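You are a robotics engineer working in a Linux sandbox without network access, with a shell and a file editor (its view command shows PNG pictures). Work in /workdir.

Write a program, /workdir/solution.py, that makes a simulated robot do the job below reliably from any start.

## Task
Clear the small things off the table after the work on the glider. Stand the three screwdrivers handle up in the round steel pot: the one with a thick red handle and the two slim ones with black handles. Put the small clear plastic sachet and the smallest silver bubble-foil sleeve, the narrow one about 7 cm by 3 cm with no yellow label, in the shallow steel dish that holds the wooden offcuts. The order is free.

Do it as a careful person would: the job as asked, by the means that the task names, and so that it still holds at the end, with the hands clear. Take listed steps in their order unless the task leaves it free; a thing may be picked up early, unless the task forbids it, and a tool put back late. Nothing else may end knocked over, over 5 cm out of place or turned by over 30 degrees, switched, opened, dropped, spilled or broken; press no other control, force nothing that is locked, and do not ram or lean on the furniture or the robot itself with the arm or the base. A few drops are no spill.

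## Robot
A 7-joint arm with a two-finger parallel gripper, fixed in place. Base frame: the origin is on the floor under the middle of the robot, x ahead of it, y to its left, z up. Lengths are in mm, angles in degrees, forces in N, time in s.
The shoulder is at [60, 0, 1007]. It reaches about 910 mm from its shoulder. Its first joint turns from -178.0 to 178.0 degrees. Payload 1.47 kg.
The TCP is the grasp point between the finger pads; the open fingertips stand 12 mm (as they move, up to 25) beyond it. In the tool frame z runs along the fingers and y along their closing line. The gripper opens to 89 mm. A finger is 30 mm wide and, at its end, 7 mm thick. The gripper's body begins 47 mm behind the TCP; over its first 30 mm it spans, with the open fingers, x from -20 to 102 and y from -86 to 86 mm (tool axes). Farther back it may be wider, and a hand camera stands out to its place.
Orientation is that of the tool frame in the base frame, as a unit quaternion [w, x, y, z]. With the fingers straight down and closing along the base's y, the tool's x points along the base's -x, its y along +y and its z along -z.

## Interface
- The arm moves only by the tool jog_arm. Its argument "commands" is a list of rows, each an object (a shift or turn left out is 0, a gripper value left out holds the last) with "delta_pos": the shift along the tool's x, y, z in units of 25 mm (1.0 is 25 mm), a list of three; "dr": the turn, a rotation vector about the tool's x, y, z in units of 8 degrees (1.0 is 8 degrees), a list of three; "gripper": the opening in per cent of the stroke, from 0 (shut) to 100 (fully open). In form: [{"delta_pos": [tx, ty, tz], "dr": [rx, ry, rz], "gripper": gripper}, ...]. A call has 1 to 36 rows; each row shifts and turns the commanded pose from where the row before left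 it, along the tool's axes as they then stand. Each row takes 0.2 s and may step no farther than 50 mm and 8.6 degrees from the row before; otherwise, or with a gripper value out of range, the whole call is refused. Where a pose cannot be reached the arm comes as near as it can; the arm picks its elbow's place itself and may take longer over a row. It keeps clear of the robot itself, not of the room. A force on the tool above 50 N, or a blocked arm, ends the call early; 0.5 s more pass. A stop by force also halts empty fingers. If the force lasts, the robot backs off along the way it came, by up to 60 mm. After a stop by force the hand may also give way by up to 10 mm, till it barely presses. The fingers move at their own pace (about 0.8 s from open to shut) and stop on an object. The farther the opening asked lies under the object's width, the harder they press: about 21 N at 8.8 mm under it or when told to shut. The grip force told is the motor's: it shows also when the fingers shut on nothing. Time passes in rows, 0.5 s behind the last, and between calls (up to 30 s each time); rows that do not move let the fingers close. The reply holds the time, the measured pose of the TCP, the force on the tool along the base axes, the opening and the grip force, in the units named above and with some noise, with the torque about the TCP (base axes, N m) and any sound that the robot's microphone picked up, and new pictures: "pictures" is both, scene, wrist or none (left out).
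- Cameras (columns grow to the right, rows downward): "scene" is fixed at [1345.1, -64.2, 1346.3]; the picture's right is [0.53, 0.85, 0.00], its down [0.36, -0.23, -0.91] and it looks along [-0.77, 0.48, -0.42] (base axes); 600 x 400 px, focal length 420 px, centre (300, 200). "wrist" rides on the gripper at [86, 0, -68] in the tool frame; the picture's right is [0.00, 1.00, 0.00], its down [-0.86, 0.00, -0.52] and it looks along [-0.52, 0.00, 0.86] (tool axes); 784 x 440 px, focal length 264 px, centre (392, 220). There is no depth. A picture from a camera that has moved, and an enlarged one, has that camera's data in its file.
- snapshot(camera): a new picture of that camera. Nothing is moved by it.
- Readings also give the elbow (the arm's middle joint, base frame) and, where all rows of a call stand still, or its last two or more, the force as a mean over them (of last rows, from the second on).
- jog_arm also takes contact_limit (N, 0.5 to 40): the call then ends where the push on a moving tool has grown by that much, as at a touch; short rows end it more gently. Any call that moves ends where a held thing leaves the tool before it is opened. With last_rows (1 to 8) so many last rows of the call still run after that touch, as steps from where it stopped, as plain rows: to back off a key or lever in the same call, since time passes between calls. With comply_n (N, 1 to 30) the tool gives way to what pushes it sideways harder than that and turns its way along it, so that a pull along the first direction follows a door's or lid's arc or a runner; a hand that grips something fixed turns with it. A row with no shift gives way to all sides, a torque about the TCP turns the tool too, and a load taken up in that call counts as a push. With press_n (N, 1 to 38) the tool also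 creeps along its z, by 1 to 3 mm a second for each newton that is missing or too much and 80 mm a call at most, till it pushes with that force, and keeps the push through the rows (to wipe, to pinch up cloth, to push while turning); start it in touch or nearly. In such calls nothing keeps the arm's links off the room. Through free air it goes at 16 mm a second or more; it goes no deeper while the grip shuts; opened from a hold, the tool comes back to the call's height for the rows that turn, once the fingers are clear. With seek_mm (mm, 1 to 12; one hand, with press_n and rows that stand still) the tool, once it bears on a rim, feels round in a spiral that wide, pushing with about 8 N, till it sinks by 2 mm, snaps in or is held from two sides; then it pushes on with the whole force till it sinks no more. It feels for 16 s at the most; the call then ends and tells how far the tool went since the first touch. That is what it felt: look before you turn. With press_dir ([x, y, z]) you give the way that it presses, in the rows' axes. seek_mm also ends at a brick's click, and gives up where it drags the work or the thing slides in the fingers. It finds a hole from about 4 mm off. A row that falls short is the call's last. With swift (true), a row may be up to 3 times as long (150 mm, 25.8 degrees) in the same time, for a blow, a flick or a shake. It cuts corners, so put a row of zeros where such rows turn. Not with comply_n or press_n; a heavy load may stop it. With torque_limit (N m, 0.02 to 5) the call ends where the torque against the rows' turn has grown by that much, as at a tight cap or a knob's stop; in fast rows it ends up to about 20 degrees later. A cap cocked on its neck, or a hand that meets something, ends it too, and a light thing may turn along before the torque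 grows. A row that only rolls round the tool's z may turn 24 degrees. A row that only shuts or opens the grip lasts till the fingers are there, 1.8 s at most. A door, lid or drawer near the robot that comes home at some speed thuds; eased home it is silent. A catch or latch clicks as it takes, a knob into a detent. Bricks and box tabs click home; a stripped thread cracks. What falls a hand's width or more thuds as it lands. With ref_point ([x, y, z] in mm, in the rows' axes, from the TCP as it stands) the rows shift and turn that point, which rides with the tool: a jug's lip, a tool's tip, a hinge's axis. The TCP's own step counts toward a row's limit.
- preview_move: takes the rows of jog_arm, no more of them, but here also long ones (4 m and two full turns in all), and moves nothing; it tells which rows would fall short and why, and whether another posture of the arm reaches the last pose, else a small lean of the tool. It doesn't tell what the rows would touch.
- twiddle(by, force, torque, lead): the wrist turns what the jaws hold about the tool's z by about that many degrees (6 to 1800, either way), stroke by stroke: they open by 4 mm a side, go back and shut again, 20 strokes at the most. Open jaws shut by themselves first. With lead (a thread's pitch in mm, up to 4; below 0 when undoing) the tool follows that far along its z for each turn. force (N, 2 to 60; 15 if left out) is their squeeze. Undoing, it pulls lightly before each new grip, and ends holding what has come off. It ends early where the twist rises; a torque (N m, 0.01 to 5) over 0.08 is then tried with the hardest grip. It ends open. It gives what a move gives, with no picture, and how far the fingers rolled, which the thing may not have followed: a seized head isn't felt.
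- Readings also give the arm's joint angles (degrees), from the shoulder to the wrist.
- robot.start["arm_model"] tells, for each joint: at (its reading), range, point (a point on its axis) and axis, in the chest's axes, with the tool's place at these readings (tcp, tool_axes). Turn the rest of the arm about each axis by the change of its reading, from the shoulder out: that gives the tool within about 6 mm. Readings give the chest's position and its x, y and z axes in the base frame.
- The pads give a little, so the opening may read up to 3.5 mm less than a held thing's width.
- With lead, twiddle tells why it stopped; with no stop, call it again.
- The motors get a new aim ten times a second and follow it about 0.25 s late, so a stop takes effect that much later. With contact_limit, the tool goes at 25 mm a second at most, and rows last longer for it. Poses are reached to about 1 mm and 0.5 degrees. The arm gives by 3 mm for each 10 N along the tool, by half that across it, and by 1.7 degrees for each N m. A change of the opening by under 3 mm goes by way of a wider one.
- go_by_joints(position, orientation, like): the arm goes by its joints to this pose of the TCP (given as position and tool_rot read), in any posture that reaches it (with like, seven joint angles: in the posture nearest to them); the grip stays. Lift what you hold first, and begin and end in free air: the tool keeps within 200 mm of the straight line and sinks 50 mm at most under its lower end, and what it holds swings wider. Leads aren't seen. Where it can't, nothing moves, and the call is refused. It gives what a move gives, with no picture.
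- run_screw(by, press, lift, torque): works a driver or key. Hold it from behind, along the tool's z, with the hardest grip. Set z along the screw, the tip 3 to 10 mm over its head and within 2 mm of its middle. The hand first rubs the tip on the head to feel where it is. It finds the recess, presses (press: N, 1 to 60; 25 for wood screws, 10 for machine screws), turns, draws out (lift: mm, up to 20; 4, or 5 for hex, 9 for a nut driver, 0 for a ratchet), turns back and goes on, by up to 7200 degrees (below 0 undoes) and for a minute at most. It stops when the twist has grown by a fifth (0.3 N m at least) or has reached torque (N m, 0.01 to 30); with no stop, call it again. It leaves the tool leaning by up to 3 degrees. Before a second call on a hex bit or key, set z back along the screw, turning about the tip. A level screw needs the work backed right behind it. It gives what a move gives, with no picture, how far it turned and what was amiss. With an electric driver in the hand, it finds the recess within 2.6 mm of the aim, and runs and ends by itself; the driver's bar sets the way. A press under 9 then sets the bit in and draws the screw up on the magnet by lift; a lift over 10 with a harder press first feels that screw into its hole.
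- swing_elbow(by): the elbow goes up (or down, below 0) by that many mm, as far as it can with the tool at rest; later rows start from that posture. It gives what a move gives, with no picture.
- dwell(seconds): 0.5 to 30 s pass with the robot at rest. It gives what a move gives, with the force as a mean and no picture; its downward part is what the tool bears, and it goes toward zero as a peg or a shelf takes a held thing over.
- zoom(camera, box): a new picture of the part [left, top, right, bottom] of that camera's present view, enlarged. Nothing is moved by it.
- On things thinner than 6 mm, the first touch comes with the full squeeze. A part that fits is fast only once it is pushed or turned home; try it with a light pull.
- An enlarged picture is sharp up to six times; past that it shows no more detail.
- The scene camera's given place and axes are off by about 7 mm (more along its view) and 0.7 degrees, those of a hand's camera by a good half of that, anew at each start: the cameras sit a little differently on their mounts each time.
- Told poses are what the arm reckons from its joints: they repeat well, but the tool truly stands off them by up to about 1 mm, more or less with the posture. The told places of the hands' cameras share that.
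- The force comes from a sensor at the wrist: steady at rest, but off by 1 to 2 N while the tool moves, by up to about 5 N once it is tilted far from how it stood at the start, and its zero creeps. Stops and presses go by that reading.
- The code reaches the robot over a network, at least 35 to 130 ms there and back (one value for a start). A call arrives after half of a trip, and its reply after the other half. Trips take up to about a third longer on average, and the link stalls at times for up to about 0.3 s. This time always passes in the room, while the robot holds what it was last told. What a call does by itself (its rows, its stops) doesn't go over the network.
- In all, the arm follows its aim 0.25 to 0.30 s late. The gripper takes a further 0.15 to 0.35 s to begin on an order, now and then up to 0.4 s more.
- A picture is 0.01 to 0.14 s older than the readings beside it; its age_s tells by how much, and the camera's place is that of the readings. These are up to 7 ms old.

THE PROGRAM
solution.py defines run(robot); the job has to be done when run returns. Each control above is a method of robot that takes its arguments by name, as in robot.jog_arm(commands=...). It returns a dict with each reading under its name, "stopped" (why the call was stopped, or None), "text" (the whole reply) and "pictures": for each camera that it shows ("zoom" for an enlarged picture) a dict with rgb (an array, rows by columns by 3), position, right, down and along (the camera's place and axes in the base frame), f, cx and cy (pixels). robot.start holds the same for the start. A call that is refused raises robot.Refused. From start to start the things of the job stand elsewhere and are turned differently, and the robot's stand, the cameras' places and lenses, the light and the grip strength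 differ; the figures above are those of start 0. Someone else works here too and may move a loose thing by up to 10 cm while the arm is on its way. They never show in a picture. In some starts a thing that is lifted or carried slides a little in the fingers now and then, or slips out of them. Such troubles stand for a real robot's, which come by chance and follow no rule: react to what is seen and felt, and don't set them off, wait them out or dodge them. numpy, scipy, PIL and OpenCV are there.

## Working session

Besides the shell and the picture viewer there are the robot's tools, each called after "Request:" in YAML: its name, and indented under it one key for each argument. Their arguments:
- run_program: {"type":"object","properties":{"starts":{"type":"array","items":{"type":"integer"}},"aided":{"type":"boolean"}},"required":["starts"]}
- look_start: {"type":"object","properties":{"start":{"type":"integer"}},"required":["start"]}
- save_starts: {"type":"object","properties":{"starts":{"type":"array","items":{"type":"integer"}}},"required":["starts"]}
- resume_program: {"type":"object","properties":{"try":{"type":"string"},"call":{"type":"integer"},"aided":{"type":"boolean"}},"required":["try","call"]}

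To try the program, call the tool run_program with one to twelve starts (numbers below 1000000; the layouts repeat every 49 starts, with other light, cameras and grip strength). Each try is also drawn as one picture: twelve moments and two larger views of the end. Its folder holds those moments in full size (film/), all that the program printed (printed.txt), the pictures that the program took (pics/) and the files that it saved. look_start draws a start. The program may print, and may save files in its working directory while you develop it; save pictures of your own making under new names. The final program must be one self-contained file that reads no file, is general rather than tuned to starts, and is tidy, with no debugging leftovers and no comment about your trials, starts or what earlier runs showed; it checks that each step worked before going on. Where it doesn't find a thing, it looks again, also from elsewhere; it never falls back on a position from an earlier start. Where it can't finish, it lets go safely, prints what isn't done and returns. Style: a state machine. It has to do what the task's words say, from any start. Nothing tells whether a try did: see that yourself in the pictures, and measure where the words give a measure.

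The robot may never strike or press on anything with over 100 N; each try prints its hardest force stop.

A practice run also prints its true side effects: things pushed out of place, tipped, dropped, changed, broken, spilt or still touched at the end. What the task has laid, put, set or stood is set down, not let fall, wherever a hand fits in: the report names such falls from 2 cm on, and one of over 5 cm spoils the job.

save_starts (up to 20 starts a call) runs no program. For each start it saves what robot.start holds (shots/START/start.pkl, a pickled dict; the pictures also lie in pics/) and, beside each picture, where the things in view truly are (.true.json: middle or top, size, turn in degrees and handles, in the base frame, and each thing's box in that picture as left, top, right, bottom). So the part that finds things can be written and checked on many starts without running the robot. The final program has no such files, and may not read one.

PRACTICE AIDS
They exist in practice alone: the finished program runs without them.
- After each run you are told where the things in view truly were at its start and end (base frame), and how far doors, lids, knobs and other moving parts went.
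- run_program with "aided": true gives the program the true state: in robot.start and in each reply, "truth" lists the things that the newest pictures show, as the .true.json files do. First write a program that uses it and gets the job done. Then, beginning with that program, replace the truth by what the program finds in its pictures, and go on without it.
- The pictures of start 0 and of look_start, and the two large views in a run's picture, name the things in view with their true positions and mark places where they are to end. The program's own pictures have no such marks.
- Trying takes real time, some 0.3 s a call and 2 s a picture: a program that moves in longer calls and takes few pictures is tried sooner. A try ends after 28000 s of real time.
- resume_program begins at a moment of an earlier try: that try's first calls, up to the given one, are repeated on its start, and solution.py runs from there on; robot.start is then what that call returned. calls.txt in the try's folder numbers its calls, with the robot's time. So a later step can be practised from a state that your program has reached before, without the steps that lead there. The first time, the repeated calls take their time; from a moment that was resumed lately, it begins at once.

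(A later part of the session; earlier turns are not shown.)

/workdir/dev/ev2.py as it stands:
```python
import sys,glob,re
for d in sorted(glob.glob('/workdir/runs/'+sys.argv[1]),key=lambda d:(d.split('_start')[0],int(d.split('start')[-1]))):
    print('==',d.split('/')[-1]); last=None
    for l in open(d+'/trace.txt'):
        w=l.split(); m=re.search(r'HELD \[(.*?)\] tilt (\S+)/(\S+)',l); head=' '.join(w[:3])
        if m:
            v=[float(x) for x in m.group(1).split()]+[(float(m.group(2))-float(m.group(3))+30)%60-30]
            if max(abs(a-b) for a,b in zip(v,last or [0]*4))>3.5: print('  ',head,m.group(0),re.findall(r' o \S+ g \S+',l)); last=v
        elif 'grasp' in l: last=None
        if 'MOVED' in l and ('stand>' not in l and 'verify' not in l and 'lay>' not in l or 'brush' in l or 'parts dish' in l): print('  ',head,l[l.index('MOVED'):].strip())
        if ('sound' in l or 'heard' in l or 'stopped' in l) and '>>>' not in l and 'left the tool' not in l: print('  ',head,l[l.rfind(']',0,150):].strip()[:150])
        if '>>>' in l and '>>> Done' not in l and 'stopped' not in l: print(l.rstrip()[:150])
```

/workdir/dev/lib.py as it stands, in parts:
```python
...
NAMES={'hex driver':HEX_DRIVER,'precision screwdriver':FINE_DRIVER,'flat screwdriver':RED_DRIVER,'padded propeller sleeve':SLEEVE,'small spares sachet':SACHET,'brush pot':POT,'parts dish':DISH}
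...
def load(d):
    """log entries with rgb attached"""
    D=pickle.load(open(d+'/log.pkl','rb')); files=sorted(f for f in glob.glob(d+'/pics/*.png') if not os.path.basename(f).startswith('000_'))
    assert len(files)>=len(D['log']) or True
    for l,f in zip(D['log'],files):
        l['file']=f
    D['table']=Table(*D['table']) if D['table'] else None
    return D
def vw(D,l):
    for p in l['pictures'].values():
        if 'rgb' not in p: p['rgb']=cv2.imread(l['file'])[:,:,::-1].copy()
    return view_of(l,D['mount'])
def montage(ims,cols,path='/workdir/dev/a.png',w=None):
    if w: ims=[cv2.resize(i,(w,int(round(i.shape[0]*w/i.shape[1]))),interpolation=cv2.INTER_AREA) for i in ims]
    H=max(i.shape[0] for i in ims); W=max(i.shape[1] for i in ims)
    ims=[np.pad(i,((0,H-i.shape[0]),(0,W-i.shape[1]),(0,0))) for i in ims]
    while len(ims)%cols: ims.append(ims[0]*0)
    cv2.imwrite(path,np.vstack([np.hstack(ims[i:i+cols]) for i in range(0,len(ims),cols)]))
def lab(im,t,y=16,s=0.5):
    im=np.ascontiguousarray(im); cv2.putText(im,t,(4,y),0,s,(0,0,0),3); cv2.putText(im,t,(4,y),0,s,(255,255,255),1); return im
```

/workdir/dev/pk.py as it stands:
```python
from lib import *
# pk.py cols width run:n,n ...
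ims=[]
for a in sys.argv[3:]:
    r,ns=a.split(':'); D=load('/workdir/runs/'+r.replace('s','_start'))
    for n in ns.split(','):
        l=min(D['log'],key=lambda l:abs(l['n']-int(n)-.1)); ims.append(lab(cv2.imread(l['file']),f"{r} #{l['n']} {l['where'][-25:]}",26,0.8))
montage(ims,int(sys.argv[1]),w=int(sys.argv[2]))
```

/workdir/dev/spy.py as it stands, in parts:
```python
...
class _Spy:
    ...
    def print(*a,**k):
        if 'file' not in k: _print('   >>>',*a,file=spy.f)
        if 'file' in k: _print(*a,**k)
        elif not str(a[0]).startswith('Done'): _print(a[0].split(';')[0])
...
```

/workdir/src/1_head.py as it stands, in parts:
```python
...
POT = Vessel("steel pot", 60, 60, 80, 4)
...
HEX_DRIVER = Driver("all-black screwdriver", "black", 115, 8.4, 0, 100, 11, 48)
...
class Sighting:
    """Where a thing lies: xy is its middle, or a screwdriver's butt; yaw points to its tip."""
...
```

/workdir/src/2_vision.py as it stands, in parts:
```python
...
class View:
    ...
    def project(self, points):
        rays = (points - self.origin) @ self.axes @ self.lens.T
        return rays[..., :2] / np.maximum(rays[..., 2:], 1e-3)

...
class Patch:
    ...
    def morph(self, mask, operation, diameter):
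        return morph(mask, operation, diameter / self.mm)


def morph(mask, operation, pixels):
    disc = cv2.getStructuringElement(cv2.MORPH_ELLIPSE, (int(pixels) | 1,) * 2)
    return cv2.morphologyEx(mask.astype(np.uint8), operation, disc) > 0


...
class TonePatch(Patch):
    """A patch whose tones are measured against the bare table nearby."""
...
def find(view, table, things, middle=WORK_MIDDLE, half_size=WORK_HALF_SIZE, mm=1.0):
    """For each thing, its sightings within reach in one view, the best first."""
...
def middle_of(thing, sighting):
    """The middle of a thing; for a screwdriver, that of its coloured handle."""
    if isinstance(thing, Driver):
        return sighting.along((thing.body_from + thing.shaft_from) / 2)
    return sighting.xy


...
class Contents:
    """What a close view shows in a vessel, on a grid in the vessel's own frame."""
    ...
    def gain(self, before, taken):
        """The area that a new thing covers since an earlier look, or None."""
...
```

Request:
run_program:
  starts: [112,70,77,64,65,66]
  aided: true

```text
start 112: the program ran to its end; ended at 357 s after 227 calls; force stops 0; side effects: none; picture: runs/026_start112/film.png
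truly, at the start (base frame, mm): hex driver middle [519.0, 476.0, 804.0], turned -151.0 degrees; brush pot middle [527.0, 284.0, 840.0], turned 126.0 degrees; foam model stand middle [691.0, 673.0, 943.0], turned -45.0 degrees; precision screwdriver middle [489.0, 82.0, 804.0], turned 120.0 degrees; flat screwdriver middle [400.0, 223.0, 809.0], turned 114.0 degrees; padded propeller sleeve middle [235.0, 546.0, 804.0], turned -142.0 degrees; parts dish middle [325.0, 382.0, 809.0], turned -45.0 degrees; small spares sachet middle [139.0, 415.0, 802.0], turned -23.0 degrees; balsa offcut middle [308.0, 414.0, 810.0], turned -125.0 degrees; balsa offcut middle [322.0, 382.0, 810.0], turned -95.0 degrees; balsa offcut middle [337.0, 350.0, 810.0], turned -65.0 degrees
truly, at the end (base frame, mm): hex driver middle [530.0, 292.0, 854.0], turned 119.0 degrees; brush pot middle [527.0, 284.0, 840.0], turned 126.0 degrees; foam model stand middle [691.0, 673.0, 943.0], turned -45.0 degrees; precision screwdriver middle [518.0, 288.0, 858.0], turned 112.0 degrees; flat screwdriver middle [535.0, 294.0, 874.0], turned 86.0 degrees; padded propeller sleeve middle [235.0, 546.0, 804.0], turned -142.0 degrees; parts dish middle [325.0, 382.0, 809.0], turned -45.0 degrees; small spares sachet middle [139.0, 415.0, 802.0], turned -23.0 degrees; balsa offcut middle [337.0, 350.0, 810.0], turned -65.0 degrees; balsa offcut middle [322.0, 382.0, 810.0], turned -95.0 degrees; balsa offcut middle [308.0, 414.0, 810.0], turned -125.0 degrees; starboard aileron middle [711.0, 487.0, 1086.0], turned to 5.5 degrees (shut -18.0, open 18.0)
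truly, parts that move: port aileron turns from -18 (shut) to 18 (open) degrees: 0 at the start, 0 to 0 on the way, 0 at the end; starboard aileron turns from -18 (shut) to 18 (open) degrees: 5.5 at the start, 5.5 to 5.5 on the way, 5.5 at the end
scene
grasp: the all-black screwdriver no longer shows in its place
scene
turn: no way to a free place with the steel-capped black screwdriver
scene
turn: no way to a free place with the red screwdriver

start 70: the program ran to its end; ended at 443 s after 281 calls; force stops 0; side effects: none; picture: runs/026_start70/film.png
truly, at the start (base frame, mm): hex driver middle [554.0, 512.0, 804.0], turned -151.0 degrees; brush pot middle [527.0, 273.0, 840.0], turned -3.0 degrees; foam model stand middle [726.0, 709.0, 943.0], turned -45.0 degrees; precision screwdriver middle [550.0, 147.0, 804.0], turned -149.0 degrees; flat screwdriver middle [503.0, -38.0, 809.0], turned 148.0 degrees; padded propeller sleeve middle [355.0, 564.0, 804.0], turned -16.0 degrees; parts dish middle [360.0, 417.0, 809.0], turned -45.0 degrees; small spares sachet middle [169.0, 563.0, 802.0], turned -36.0 degrees; balsa offcut middle [372.0, 386.0, 810.0], turned -65.0 degrees; balsa offcut middle [358.0, 417.0, 810.0], turned -95.0 degrees; balsa offcut middle [343.0, 449.0, 810.0], turned -125.0 degrees
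truly, at the end (base frame, mm): hex driver middle [526.0, 284.0, 857.0], turned 108.0 degrees; brush pot middle [527.0, 273.0, 840.0], turned -3.0 degrees; foam model stand middle [726.0, 709.0, 943.0], turned -45.0 degrees; precision screwdriver middle [518.0, 278.0, 858.0], turned 107.0 degrees; flat screwdriver middle [534.0, 284.0, 873.0], turned 86.0 degrees; padded propeller sleeve middle [355.0, 564.0, 804.0], turned -16.0 degrees; parts dish middle [360.0, 417.0, 809.0], turned -45.0 degrees; small spares sachet middle [169.0, 563.0, 802.0], turned -36.0 degrees; balsa offcut middle [372.0, 386.0, 810.0], turned -65.0 degrees; balsa offcut middle [358.0, 417.0, 810.0], turned -95.0 degrees; balsa offcut middle [343.0, 449.0, 810.0], turned -125.0 degrees
truly, parts that move: starboard aileron turns from -18 (shut) to 18 (open) degrees: 5.5 at the start, 5.5 to 5.5 on the way, 5.5 at the end; checker test button slides from 0 (shut) to 2 (open) mm: -0 at the start, -0 to -0 on the way, -0 at the end
scene
stand: stopped in row 5: the held thing left the tool
stand: stopped in row 10: the held thing left the tool
scene
grasp: the steel-capped black screwdriver no longer shows in its place
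scene
turn: no way to a free place with the red screwdriver

start 77: the program ran to its end; ended at 436 s after 284 calls; force stops 0; side effects: none; picture: runs/026_start77/film.png
truly, at the start (base frame, mm): hex driver middle [554.0, 441.0, 804.0], turned -151.0 degrees; brush pot middle [718.0, 95.0, 840.0], turned 22.0 degrees; foam model stand middle [726.0, 638.0, 943.0], turned -45.0 degrees; precision screwdriver middle [535.0, 17.0, 804.0], turned -174.0 degrees; flat screwdriver middle [614.0, 188.0, 809.0], turned 24.0 degrees; padded propeller sleeve middle [271.0, 488.0, 804.0], turned 47.0 degrees; parts dish middle [360.0, 347.0, 809.0], turned -45.0 degrees; small spares sachet middle [205.0, 406.0, 802.0], turned 39.0 degrees; balsa offcut middle [358.0, 347.0, 810.0], turned -95.0 degrees; balsa offcut middle [343.0, 378.0, 810.0], turned -125.0 degrees; balsa offcut middle [373.0, 315.0, 810.0], turned -65.0 degrees; port aileron middle [524.0, 679.0, 1086.0], turned to 0.0 degrees (shut -18.0, open 18.0); carbon glider wing middle [650.0, 579.0, 1095.0], turned -45.0 degrees; starboard aileron middle [747.0, 452.0, 1086.0], turned to 5.5 degrees (shut -18.0, open 18.0)
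truly, at the end (base frame, mm): hex driver middle [723.0, 100.0, 854.0], turned 89.0 degrees; brush pot middle [718.0, 95.0, 840.0], turned 22.0 degrees; foam model stand middle [726.0, 638.0, 943.0], turned -45.0 degrees; precision screwdriver middle [713.0, 103.0, 858.0], turned 87.0 degrees; flat screwdriver middle [720.0, 100.0, 875.0], turned 80.0 degrees; padded propeller sleeve middle [271.0, 488.0, 804.0], turned 47.0 degrees; parts dish middle [360.0, 347.0, 809.0], turned -45.0 degrees; small spares sachet middle [205.0, 406.0, 802.0], turned 39.0 degrees; balsa offcut middle [373.0, 315.0, 810.0], turned -65.0 degrees; balsa offcut middle [358.0, 347.0, 810.0], turned -95.0 degrees
truly, parts that move: port aileron turns from -18 (shut) to 18 (open) degrees: 0 at the start, 0 to 0 on the way, 0 at the end; starboard aileron turns from -18 (shut) to 18 (open) degrees: 5.5 at the start, 5.5 to 5.5 on the way, 5.5 at the end; checker test button slides from 0 (shut) to 2 (open) mm: -0 at the start, -0 to -0 on the way, -0 at the end; charger mode dial turns from -35 (shut) to 35 (open) degrees: -35 at the start, -35 to -35 on the way, -35 at the end; charger current dial turns from -35 (shut) to 35 (open) degrees: -35 at the start, -35 to -35 on the way, -35 at the end
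scene
scene
scene
turn: stopped in row 8: the held thing left the tool

start 64: the program ran to its end; ended at 342 s after 205 calls; force stops 0; side effects: none; picture: runs/026_start64/film.png
truly, at the start (base frame, mm): hex driver middle [554.0, 441.0, 804.0], turned -151.0 degrees; brush pot middle [668.0, 97.0, 840.0], turned 6.0 degrees; foam model stand middle [726.0, 638.0, 943.0], turned -45.0 degrees; precision screwdriver middle [501.0, 6.0, 804.0], turned -15.0 degrees; flat screwdriver middle [359.0, 78.0, 809.0], turned 13.0 degrees; padded propeller sleeve middle [278.0, 470.0, 804.0], turned 49.0 degrees; parts dish middle [360.0, 347.0, 809.0], turned -45.0 degrees; small spares sachet middle [126.0, 271.0, 802.0], turned -136.0 degrees
truly, at the end (base frame, mm): hex driver middle [717.0, 60.0, 804.0], turned 3.0 degrees; brush pot middle [669.0, 97.0, 840.0], turned 7.0 degrees; foam model stand middle [726.0, 638.0, 943.0], turned -45.0 degrees; precision screwdriver middle [671.0, 105.0, 858.0], turned 79.0 degrees; flat screwdriver middle [672.0, 101.0, 875.0], turned 78.0 degrees; padded propeller sleeve middle [278.0, 470.0, 804.0], turned 49.0 degrees; parts dish middle [360.0, 347.0, 809.0], turned -45.0 degrees; small spares sachet middle [126.0, 271.0, 802.0], turned -136.0 degrees; balsa offcut middle [373.0, 315.0, 810.0], turned -65.0 degrees; balsa offcut middle [358.0, 347.0, 810.0], turned -95.0 degrees
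truly, parts that move: starboard aileron turns from -18 (shut) to 18 (open) degrees: 5.5 at the start, 5.5 to 5.5 on the way, 5.5 at the end; port aileron turns from -18 (shut) to 18 (open) degrees: 0 at the start, 0 to 0 on the way, 0 at the end; checker test button slides from 0 (shut) to 2 (open) mm: -0 at the start, -0 to -0 on the way, -0 at the end; charger mode dial turns from -35 (shut) to 35 (open) degrees: -35 at the start, -35 to -35 on the way, -35 at the end
scene
locate: no way to a place to look from
The all-black screwdriver was not found
scene
scene
turn: no way to a free place with the red screwdriver

start 65: the program ran to its end; ended at 366 s after 215 calls; force stops 0; side effects: none; picture: runs/026_start65/film.png
truly, at the start (base frame, mm): hex driver middle [589.0, 476.0, 804.0], turned -151.0 degrees; brush pot middle [653.0, 290.0, 840.0], turned -24.0 degrees; foam model stand middle [762.0, 673.0, 943.0], turned -45.0 degrees; precision screwdriver middle [667.0, 71.0, 804.0], turned 135.0 degrees; flat screwdriver middle [340.0, 216.0, 809.0], turned -22.0 degrees; padded propeller sleeve middle [293.0, 594.0, 804.0], turned 138.0 degrees; parts dish middle [396.0, 382.0, 809.0], turned -45.0 degrees; small spares sachet middle [209.0, 455.0, 802.0], turned -144.0 degrees; balsa offcut middle [378.0, 414.0, 810.0], turned -125.0 degrees; balsa offcut middle [393.0, 382.0, 810.0], turned -95.0 degrees; balsa offcut middle [408.0, 350.0, 810.0], turned -65.0 degrees
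truly, at the end (base frame, mm): hex driver middle [683.0, 328.0, 804.0], turned 117.0 degrees; brush pot middle [653.0, 290.0, 840.0], turned -24.0 degrees; foam model stand middle [762.0, 673.0, 943.0], turned -45.0 degrees; precision screwdriver middle [650.0, 298.0, 858.0], turned 80.0 degrees; flat screwdriver middle [663.0, 299.0, 874.0], turned 63.0 degrees; padded propeller sleeve middle [293.0, 594.0, 804.0], turned 138.0 degrees; parts dish middle [396.0, 382.0, 809.0], turned -45.0 degrees; small spares sachet middle [209.0, 455.0, 802.0], turned -144.0 degrees; balsa offcut middle [408.0, 350.0, 810.0], turned -65.0 degrees; balsa offcut middle [393.0, 382.0, 810.0], turned -95.0 degrees; balsa offcut middle [378.0, 414.0, 810.0], turned -125.0 degrees
truly, parts that move: starboard aileron turns from -18 (shut) to 18 (open) degrees: 5.5 at the start, 5.5 to 5.5 on the way, 5.5 at the end; checker test button slides from 0 (shut) to 2 (open) mm: -0 at the start, -0 to -0 on the way, -0 at the end
scene
The all-black screwdriver was not found
scene
scene

start 66: the program ran to its end; ended at 552 s after 323 calls; force stops 0; side effects: none; picture: runs/026_start66/film.png
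truly, at the start (base frame, mm): hex driver middle [554.0, 441.0, 804.0], turned -151.0 degrees; brush pot middle [550.0, 252.0, 840.0], turned 66.0 degrees; foam model stand middle [726.0, 638.0, 943.0], turned -45.0 degrees; precision screwdriver middle [559.0, 33.0, 804.0], turned 116.0 degrees; flat screwdriver middle [260.0, 238.0, 809.0], turned -53.0 degrees; padded propeller sleeve middle [380.0, 471.0, 804.0], turned -76.0 degrees; parts dish middle [361.0, 346.0, 809.0], turned -45.0 degrees; small spares sachet middle [248.0, 413.0, 802.0], turned -21.0 degrees; balsa offcut middle [373.0, 315.0, 810.0], turned -65.0 degrees; balsa offcut middle [358.0, 346.0, 810.0], turned -95.0 degrees; balsa offcut middle [343.0, 378.0, 810.0], turned -125.0 degrees; starboard aileron middle [747.0, 452.0, 1086.0], turned to 5.5 degrees (shut -18.0, open 18.0)
truly, at the end (base frame, mm): hex driver middle [605.0, 233.0, 854.0], turned -42.0 degrees; brush pot middle [605.0, 241.0, 840.0], turned 67.0 degrees; foam model stand middle [726.0, 638.0, 943.0], turned -45.0 degrees; precision screwdriver middle [615.0, 243.0, 858.0], turned -36.0 degrees; flat screwdriver middle [609.0, 237.0, 875.0], turned -43.0 degrees; padded propeller sleeve middle [380.0, 471.0, 804.0], turned -76.0 degrees; parts dish middle [361.0, 346.0, 809.0], turned -45.0 degrees; small spares sachet middle [248.0, 413.0, 802.0], turned -21.0 degrees; balsa offcut middle [373.0, 315.0, 810.0], turned -65.0 degrees; balsa offcut middle [358.0, 346.0, 810.0], turned -95.0 degrees; balsa offcut middle [343.0, 378.0, 810.0], turned -125.0 degrees; starboard aileron middle [747.0, 452.0, 1086.0], turned to 5.5 degrees (shut -18.0, open 18.0)
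truly, parts that move: starboard aileron turns from -18 (shut) to 18 (open) degrees: 5.5 at the start, 5.5 to 5.5 on the way, 5.5 at the end; port aileron turns from -18 (shut) to 18 (open) degrees: 0 at the start, 0 to 0 on the way, 0 at the end
scene
grasp: the arm fell short
recover: the arm fell short
grasp: the fingers came down on something
scene
scene
grasp: the red screwdriver no longer shows in its place
```

```bash
cd /workdir/dev; python ev2.py '026*' | cut -c1-135; echo; grep -n -B9 -A14 "grasp: the arm fell short" ../runs/026_start66/trace.txt | grep -v PIC | cut -c1-170
```

```text
== 026_start64
   >>> scene all-b 34 180 0
   >>> locate: no way to a place to look from
   >>> The all-black screwdriver was not found; looking again.
   >>> scene steel 69 180 55
   >>> scene red s 4 180 12
   >>> turn: no way to a free place with the red screwdriver
== 026_start65
   >>> scene all-b 5 180 0
   >>> The all-black screwdriver was not found; looking again.
   >>> scene steel 5 180 0
   >>> scene red s 148 0 -30
   158 t267 turn>set_down>touch_down>feel HELD [0 -0 -4] tilt 1/0 [' o 5.1 g 26.4']
== 026_start66
   >>> scene all-b 19 179 0
   56 t101 _approach>approach>travel MOVED brush pot [52 -27 5] tilt 13
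   58 t104 grasp>grip MOVED brush pot [-7 -9 4] tilt 25
   59 t105 grasp>move MOVED brush pot [5 0 -1] tilt 23
   >>> grasp: the arm fell short
   60 t107 recover>let_go>grip MOVED brush pot [1 3 0] tilt 20
   61 t109 recover>let_go>shift>move MOVED brush pot [-4 1 0] tilt 20
   >>> recover: the arm fell short
   62 t112 recover>let_go>grip MOVED brush pot [3 2 -1] tilt 17
   63 t114 recover>let_go>shift>move MOVED brush pot [5 18 -7] tilt 0
   >>> grasp: the fingers came down on something
   >>> scene steel 4 180 0
   >>> scene red s 25 180 -30
   >>> grasp: the red screwdriver no longer shows in its place
== 026_start70
   >>> scene all-b 5 179 0
   45 t77 turn>set_down>carry>travel HELD [1 -0 1] tilt 8/0 [' o 8.7 g 28.0']
   85 t141 grasp>shift>move HELD [-8 0 8] tilt 12/0 [' o 8.7 g 27.1']
   87 t143 stand>carry>travel HELD [-33 -0 30] tilt 60/13 [' o 0.0 g 22.7']
   109 t173 stand>carry>travel HELD [-39 23 74] tilt 60/40 [' o 0.0 g 23.0']
   139 t217 stand>lower_tip>feel HELD [-1 -1 -0] tilt 86/80 [' o 8.7 g 28.8']
   >>> scene steel 4 0 55
   182 t284 grasp>move MOVED precision screwdriver [-5 -64 0] tilt 0
   >>> grasp: the steel-capped black screwdriver no longer shows in its place
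   >>> scene red s 5 180 0
   >>> turn: no way to a free place with the red screwdriver
   242 t378 recover>set_down>carry>travel HELD [-2 -0 6] tilt 4/0 [' o 18.0 g 28.1']
== 026_start77
   >>> scene all-b 5 180 0
   55 t97 _approach>approach>travel MOVED flat screwdriver [-71 42 0] tilt 0
   85 t143 grasp>shift>move HELD [4 0 3] tilt 0/0 [' o 8.8 g 28.1']
   >>> scene steel 4 0 45
   >>> scene red s 86 180 55
   193 t314 grasp>shift>move HELD [-1 1 -4] tilt 0/0 [' o 10.9 g 27.5']
   195 t316 turn>set_down>carry>travel HELD [-97 -48 -53] tilt 0/0 [' o 0.0 g 20.2']
   243 t359 grasp>shift>move HELD [7 -1 -4] tilt 0/0 [' o 17.9 g 27.9']
== 026_start112
   >>> scene all-b 5 179 0
   43 t67 grasp>shift>move HELD [2 0 -1] tilt 10/0 [' o 8.9 g 22.8']
   47 t80 turn>set_down>touch_down>feel HELD [2 -0 -1] tilt 14/0 [' o 8.4 g 22.7']
   79 t130 grasp>move MOVED hex driver [-9 98 0] tilt 0
   >>> grasp: the all-black screwdriver no longer shows in its place
   >>> scene steel 118 0 0
   >>> turn: no way to a free place with the steel-capped black screwdriver
   >>> scene red s 148 0 -30
   >>> turn: no way to a free place with the red screwdriver

38-49 t91 turn>set_down>let_go>grip [579.7 169.6 825.3 -42.9 -0.0] o 28.3 g 0.1 F [0.3 0.0 -0.1] q [40 27 -25 109 14 48 51]   
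39-50 t94 turn>set_down>let_go>shift>move [579.6 169.5 869.9 -42.9 0.2] o 28.3 g 0.1 F [0.3 -0.1 0.0] q [41 22 -26 107 12 53 53]   
40-52 t97 locate>seek>inspect>go_over>travel [483.9 160.6 1014.7 20.6 25.0] o 60.4 g 0.1 F [0.1 -0.1 -0.2] q [50 -24 -27 139 -19 39 14]   
43-56 t101 _approach>approach>travel [581.9 168.8 882.7 -43.4 -0.0] o 62.9 g 0.7 F [1.0 -0.2 4.5] q [40 21 -25 106 11 55 54]    MOVED brush pot [52 -27 5] tilt 13
45-58 t104 grasp>grip [582.6 168.4 881.9 -43.8 0.1] o 31.2 g 0.1 F [0.2 -1.0 4.4] q [40 22 -25 106 11 55 54]    MOVED brush pot [-7 -9 4] tilt 25
46-59 t105 grasp>move [593.4 170.4 875.5 -43.7 0.5] o 33.6 g 7.0 F [4.5 -2.3 38.1] q [39 22 -24 108 14 49 52]    MOVED brush pot [5 0 -1] tilt 23
47:   >>> grasp: the arm fell short
48-60 t107 recover>let_go>grip [592.7 172.6 874.0 -43.3 0.6] o 40.5 g 8.1 F [5.1 0.1 35.7] q [39 22 -24 108 14 49 52]    MOVED brush pot [1 3 0] tilt 20
49-61 t109 recover>let_go>shift>move [582.4 170.9 887.6 -43.2 -0.1] o 35.5 g 0.4 F [0.2 -0.4 4.4] q [40 24 -25 100 9 62 56]    MOVED brush pot [-4 1 0] tilt 20
50-   >>> recover: the arm fell short
51-62 t112 recover>let_go>grip [584.5 170.7 890.7 -43.6 0.1] o 37.2 g 0.6 F [0.8 -0.4 5.1] q [40 24 -25 100 9 62 56]    MOVED brush pot [3 2 -1] tilt 17
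52-63 t114 recover>let_go>shift>move [581.7 171.8 925.1 -42.7 -0.2] o 35.1 g 0.1 F [0.3 0.2 0.2] q [40 19 -25 101 9 62 55]    MOVED brush pot [5 18 -7] tilt 0
53-65 t118 locate>seek>inspect>go_over>travel [483.3 161.6 1013.6 20.6 25.2] o 60.4 g 0.0 F [0.3 0.0 0.1] q [48 -24 -25 139 -18 38 13]   
56-69 t122 _approach>approach>travel [580.2 168.9 879.9 -42.7 -0.2] o 60.4 g 0.1 F [0.4 -0.1 0.1] q [39 21 -23 106 10 55 54]   
58-71 t124 grasp>grip [580.2 168.9 880.0 -42.7 -0.2] o 28.3 g 0.0 F [0.4 -0.1 0.2] q [39 21 -23 106 10 55 54]   
59-72 t125 grasp>move [580.3 168.7 846.9 -42.7 0.2] o 28.3 g 0.0 F [0.6 0.2 0.3] q [38 24 -22 108 12 50 53]   
60-73 t126 grasp>touch_down>feel [580.4 168.2 842.7 -43.3 0.0] o 27.9 g 0.0 F [-0.1 -1.4 0.8] q [38 24 -22 108 12 50 53] TOUCH  
61-   >>> grasp: the fingers came down on something
```

```bash
cd /workdir/dev; n=$(grep -B1 "red screwdriver no longer" ../runs/026_start66/trace.txt | head -1 | cut -d' ' -f1); a=$(grep -B1 "was not found" ../runs/026_start64/trace.txt | head -1 | cut -d' ' -f1); b=$(grep -B1 "was not found" ../runs/026_start65/trace.txt | head -1 | cut -d' ' -f1); python pk.py 3 560 026s66:53,57,70,$n 026s64:$((a-3)),$a 026s65:$((b-3)),$b 026s66:$((n-6)); grep -A22 "no way to a place to look" ../runs/026_start64/trace.txt | cut -c1-150; grep -A6 "was not found" ../runs/026_start65/trace.txt | cut -c1-150; tail -4 ../runs/026_start65/trace.txt| cut -c1-150
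```

```text
   >>> locate: no way to a place to look from
51 t93 recover>let_go>grip [740.1 62.4 871.5 3.1 0.5] o 28.5 g 0.1 F [0.5 0.5 0.1] q [6 49 -1 60 0 70 2]   
52 t95 recover>let_go>shift>move [740.4 62.0 911.8 3.1 0.5] o 28.5 g 0.0 F [0.3 0.3 0.0] q [6 48 -1 55 0 76 2]   
54 t98 locate>seek>inspect>go_over>travel [617.7 52.1 1015.2 4.9 24.8] o 59.7 g 0.0 F [-0.1 0.8 -0.9] q [6 -1 -0 119 -0 37 1]   
55   PIC locate>seek>inspect>view 
56   PIC locate>seek>inspect>close_view 
58 t102 locate>seek>inspect>go_over>travel [618.0 52.0 1014.9 75.4 25.1] o 59.7 g 0.0 F [0.6 -0.3 -0.1] q [-2 12 -2 99 27 67 -90]   
59   PIC locate>seek>inspect>view 
61 t107 locate>seek>inspect>go_over>travel [478.1 373.6 1015.5 41.9 24.9] o 59.7 g 0.0 F [0.5 0.3 -0.5] q [20 -1 22 119 1 37 -1]   
62   PIC locate>seek>inspect>view 
64 t114 locate>seek>inspect>go_over>travel [497.3 -348.3 1017.3 -38.6 25.1] o 59.7 g 0.1 F [-0.8 0.3 -0.8] q [-20 -1 -18 119 -0 37 0]   
65   PIC locate>seek>inspect>view 
67 t116 locate>seek>inspect>go_over>travel [533.4 -298.2 1014.9 -32.2 24.9] o 59.7 g 0.0 F [-0.6 0.7 -1.2] q [-17 -1 -15 119 -0 37 0]   
68   PIC locate>seek>inspect>view 
   >>> The all-black screwdriver was not found; looking again.
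70 t121 verify>seek>inspect>go_over>travel [588.2 85.0 1013.8 9.3 25.0] o 59.7 g 0.0 F [0.1 0.0 -0.8] q [4 -5 5 124 0 36 -0]   
71   PIC verify>seek>inspect>view 
72   PIC verify>seek>inspect>close_view 
74 t124 locate>seek>inspect>go_over>travel [438.8 1.3 1014.4 0.3 25.1] o 59.7 g 0.0 F [0.1 0.1 -0.4] q [-0 -38 0 151 1 42 -1]   
75   PIC locate>seek>inspect>view 
76   PIC locate>seek>inspect>close_view 
78 t128 _approach>travel [463.7 14.6 882.2 -14.9 55.0] o 59.7 g 0.1 F [-1.3 0.6 -2.6] q [-29 9 56 168 49 -56 -13]   
   >>> scene steel 69 180 55
   >>> The all-black screwdriver was not found; looking again.
66 t112 verify>seek>inspect>go_over>travel [562.6 245.8 1014.2 26.2 25.2] o 59.5 g 0.0 F [1.3 0.6 0.2] q [39 -1 -13 119 -0 36 0]   
67   PIC verify>seek>inspect>view 
68   PIC verify>seek>inspect>close_view 
70 t116 locate>seek>inspect>go_over>travel [575.2 70.8 1013.7 8.1 25.0] o 59.5 g 0.1 F [1.2 0.3 0.0] q [29 -9 -20 127 -6 36 4]   
71   PIC locate>seek>inspect>view 
72   PIC locate>seek>inspect>close_view 
215 t366 finish>rest>untwist [419.8 175.3 1147.6 26.0 0.1] o 60.0 g 0.0 F [0.7 0.4 -0.2] q [25 -13 1 101 -0 92 -0]   
   >>> Done: the all-black screwdriver is in the steel pot.
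   >>> Done: the steel-capped black screwdriver is in the steel pot.
   >>> Done: the red screwdriver is in the steel pot.
```

View /workdir/dev/a.png

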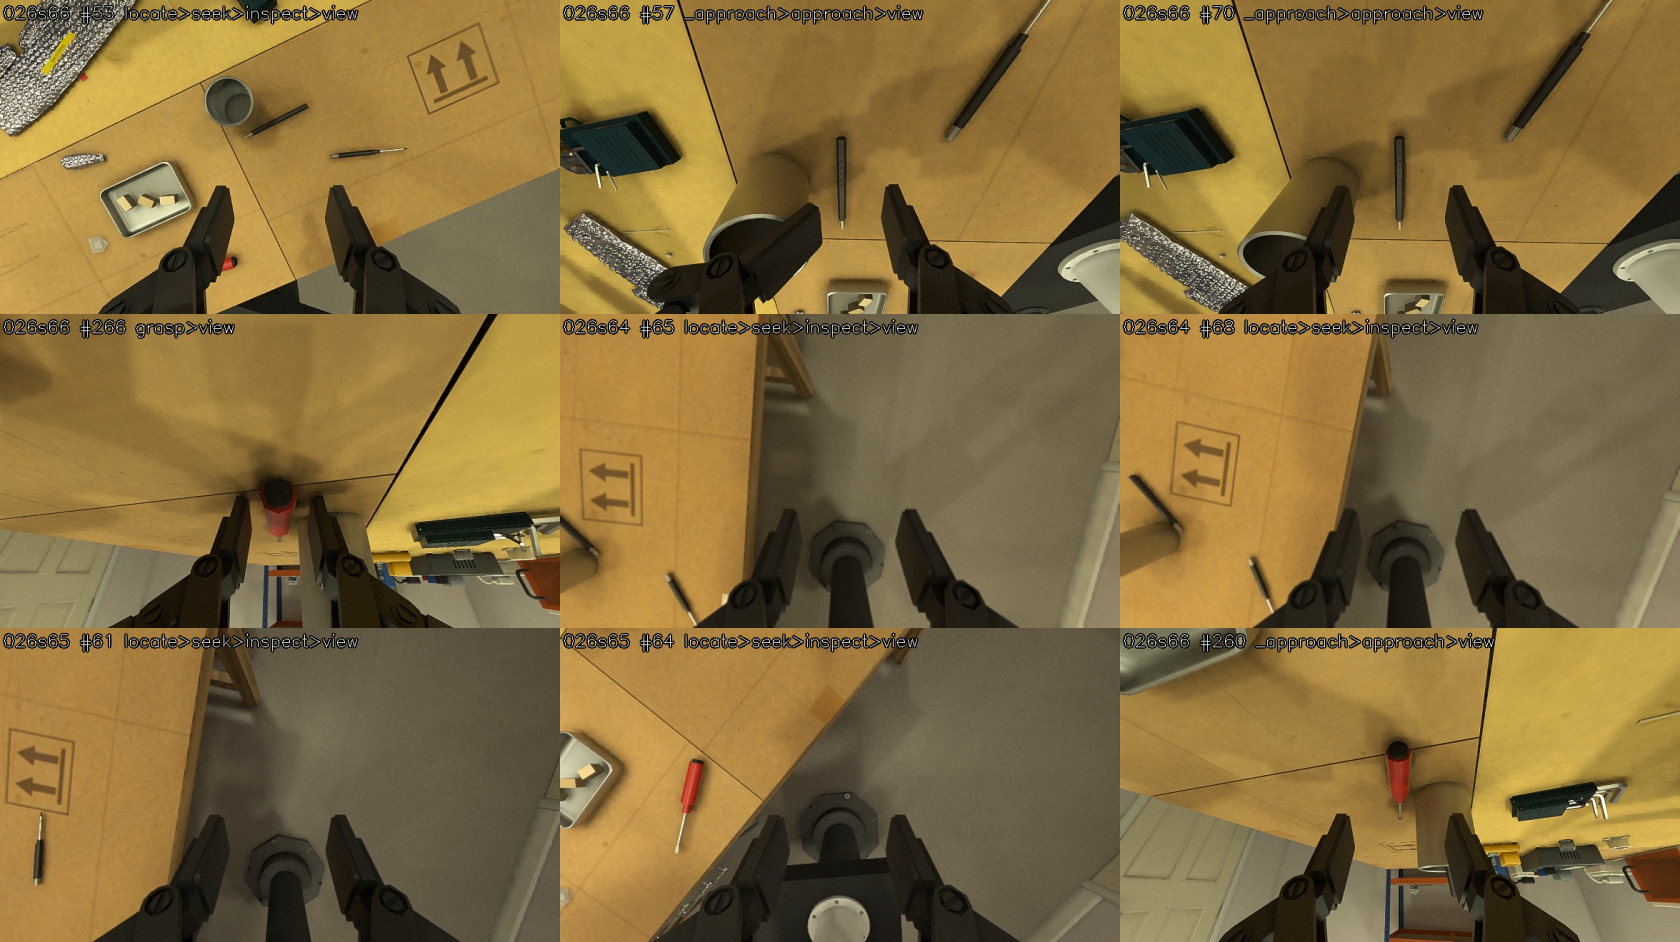

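```bash
cd /workdir/dev; grep -B16 "was not found" ../runs/026_start65/trace.txt | head -8 | cut -c1-100; python - <<'E'
from lib import *
ims=[]
for r,ns in(('64',(55,56,59)),('65',(52,53,55,56))):
    D=load('../runs/026_start'+r)
    for l in D['log']:
        if l['n'] in ns:
            v=vw(D,l); th=HEX_DRIVER; s=Sighting(*l['places'][th.name],1); m=middle_of(th,s)
            print(r,l['n'],[(f.xy,round(f.yaw),round(f.score,2),f.sure) for f in find(v,D['table'],[th],m,100.,.5)[th]])
            p=TonePatch(v,D['table'],4,m,100.,.5)
            ims+=[lab(p.rgb.astype('u1')[...,::-1],f"{r} {l['n']}"),cv2.cvtColor(((p.light<-.6)*100+(p.light<-.85)*155).astype('u1'),8)]
montage(ims,6,w=300)
E
```

```text
43 t71 grasp>shift>move [544.9 449.3 855.0 209.3 0.0] o 8.8 g 27.8 F [0.0 0.1 -0.4] q [39 45 6 71 -5
45 t75 turn>set_down>carry>travel [659.1 373.7 878.0 116.9 0.1] o 8.8 g 27.2 F [0.1 -0.1 -0.4] q [35
46 t78 turn>set_down>touch_down>feel [658.6 373.6 827.1 116.4 0.0] o 8.8 g 27.7 F [-0.2 0.1 -0.6] q 
47 t80 turn>set_down>touch_down>feel [659.3 374.2 825.1 116.9 0.0] o 8.8 g 27.9 F [-0.3 0.0 0.7] q [
48 t82 turn>set_down>let_go>grip [659.4 374.2 825.2 116.9 0.0] o 28.5 g 0.1 F [-0.1 0.1 -0.4] q [35 
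49 t84 turn>set_down>let_go>shift>move [658.6 373.9 869.9 116.9 0.1] o 28.5 g 0.0 F [0.0 0.2 -0.5] q
51 t90 locate>seek>inspect>go_over>travel [553.0 266.0 1012.7 28.3 24.9] o 59.5 g 0.0 F [1.2 0.5 0.4
52   PIC locate>seek>inspect>view 
64 55 [(array([768. ,  61.6]), -179, 0.29, np.False_)]
64 56 []
64 59 []
65 52 []
65 55 []
```

View /workdir/dev/a.png

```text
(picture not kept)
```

```bash
cd /workdir/dev; cat > pg.py <<'E'
from lib import *
from multiprocessing import Pool
def sizes(b,a):
    local=np.dstack(np.meshgrid(*(np.arange(low,-low,b.MM) for low in b.corner))); r=np.linalg.norm(local,axis=2)
    new=(abs(b.light-a.light)>0.3)|(b.red-a.red>.35)
    return [b.gain(a,[]) is not None]+[(morph(new&(r<29),cv2.MORPH_OPEN,k)).sum()/4 for k in (3,5,7)]
def one(d):
    R=[]; D=load(d); T=D['table']; prev=None
    for l in D['log']:
        if 'close' in l['where'] and 'screwdriver' in l['thing'] and POT.name in l['places']:
            v=vw(D,l); xy=l['places'][POT.name][0]
            if abs(v.project(np.r_[xy,880])[0]-v.rgb.shape[1]/2)>40: continue
            f=find(v,T,[POT],xy,75,0.5)[POT]
            if not f: continue
            C=Contents(v,T,POT,f[0]); t=[t for t in l['truth'] if t['name'] in NAMES and NAMES[t['name']].name==l['thing']]
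            isin='verify' in l['where'] and (not t or t[0]['centre'][2]>840)
            if prev: R.append([isin]+sizes(C,prev)+[int(d[8:11]),int(d.split('start')[-1]),l['n']])
            if isin or not prev: prev=C
    return R
R=np.array(sum(Pool(4).map(one,sorted(glob.glob('../runs/009*')+glob.glob('../runs/01[0158]*')+glob.glob('../runs/02[56]*'))),[]))
pos,neg=R[R[:,0]>0],R[R[:,0]==0]; print(len(pos),len(neg)); print(pos[pos[:,2].argsort()][:8]); print(neg[neg[:,2].argsort()][-8:])
E
python pg.py
```

```text
196 2
[[  1.    0.   24.5   0.    0.   15.   75.  178. ]
 [  1.    1.  167.8 138.2 115.8  18.   50.   89. ]
 [  1.    1.  235.8 124.2  97.2  15.   75.  133. ]
 [  1.    1.  259.5 162.5 135.8  15.   51.  363. ]
 [  1.    1.  313.2 279.5 229.8  15.   61.  126. ]
 [  1.    1.  318.8 255.5 201.   18.   56.  113. ]
 [  1.    1.  335.  299.5 219.8  11.   15.  110. ]
 [  1.    1.  348.8 337.2 330.5  25.   70.   59. ]]
[[ 0.  1.  0.  0.  0. 26. 64. 72.]
 [ 0.  1.  0.  0.  0. 26. 65. 68.]]
```

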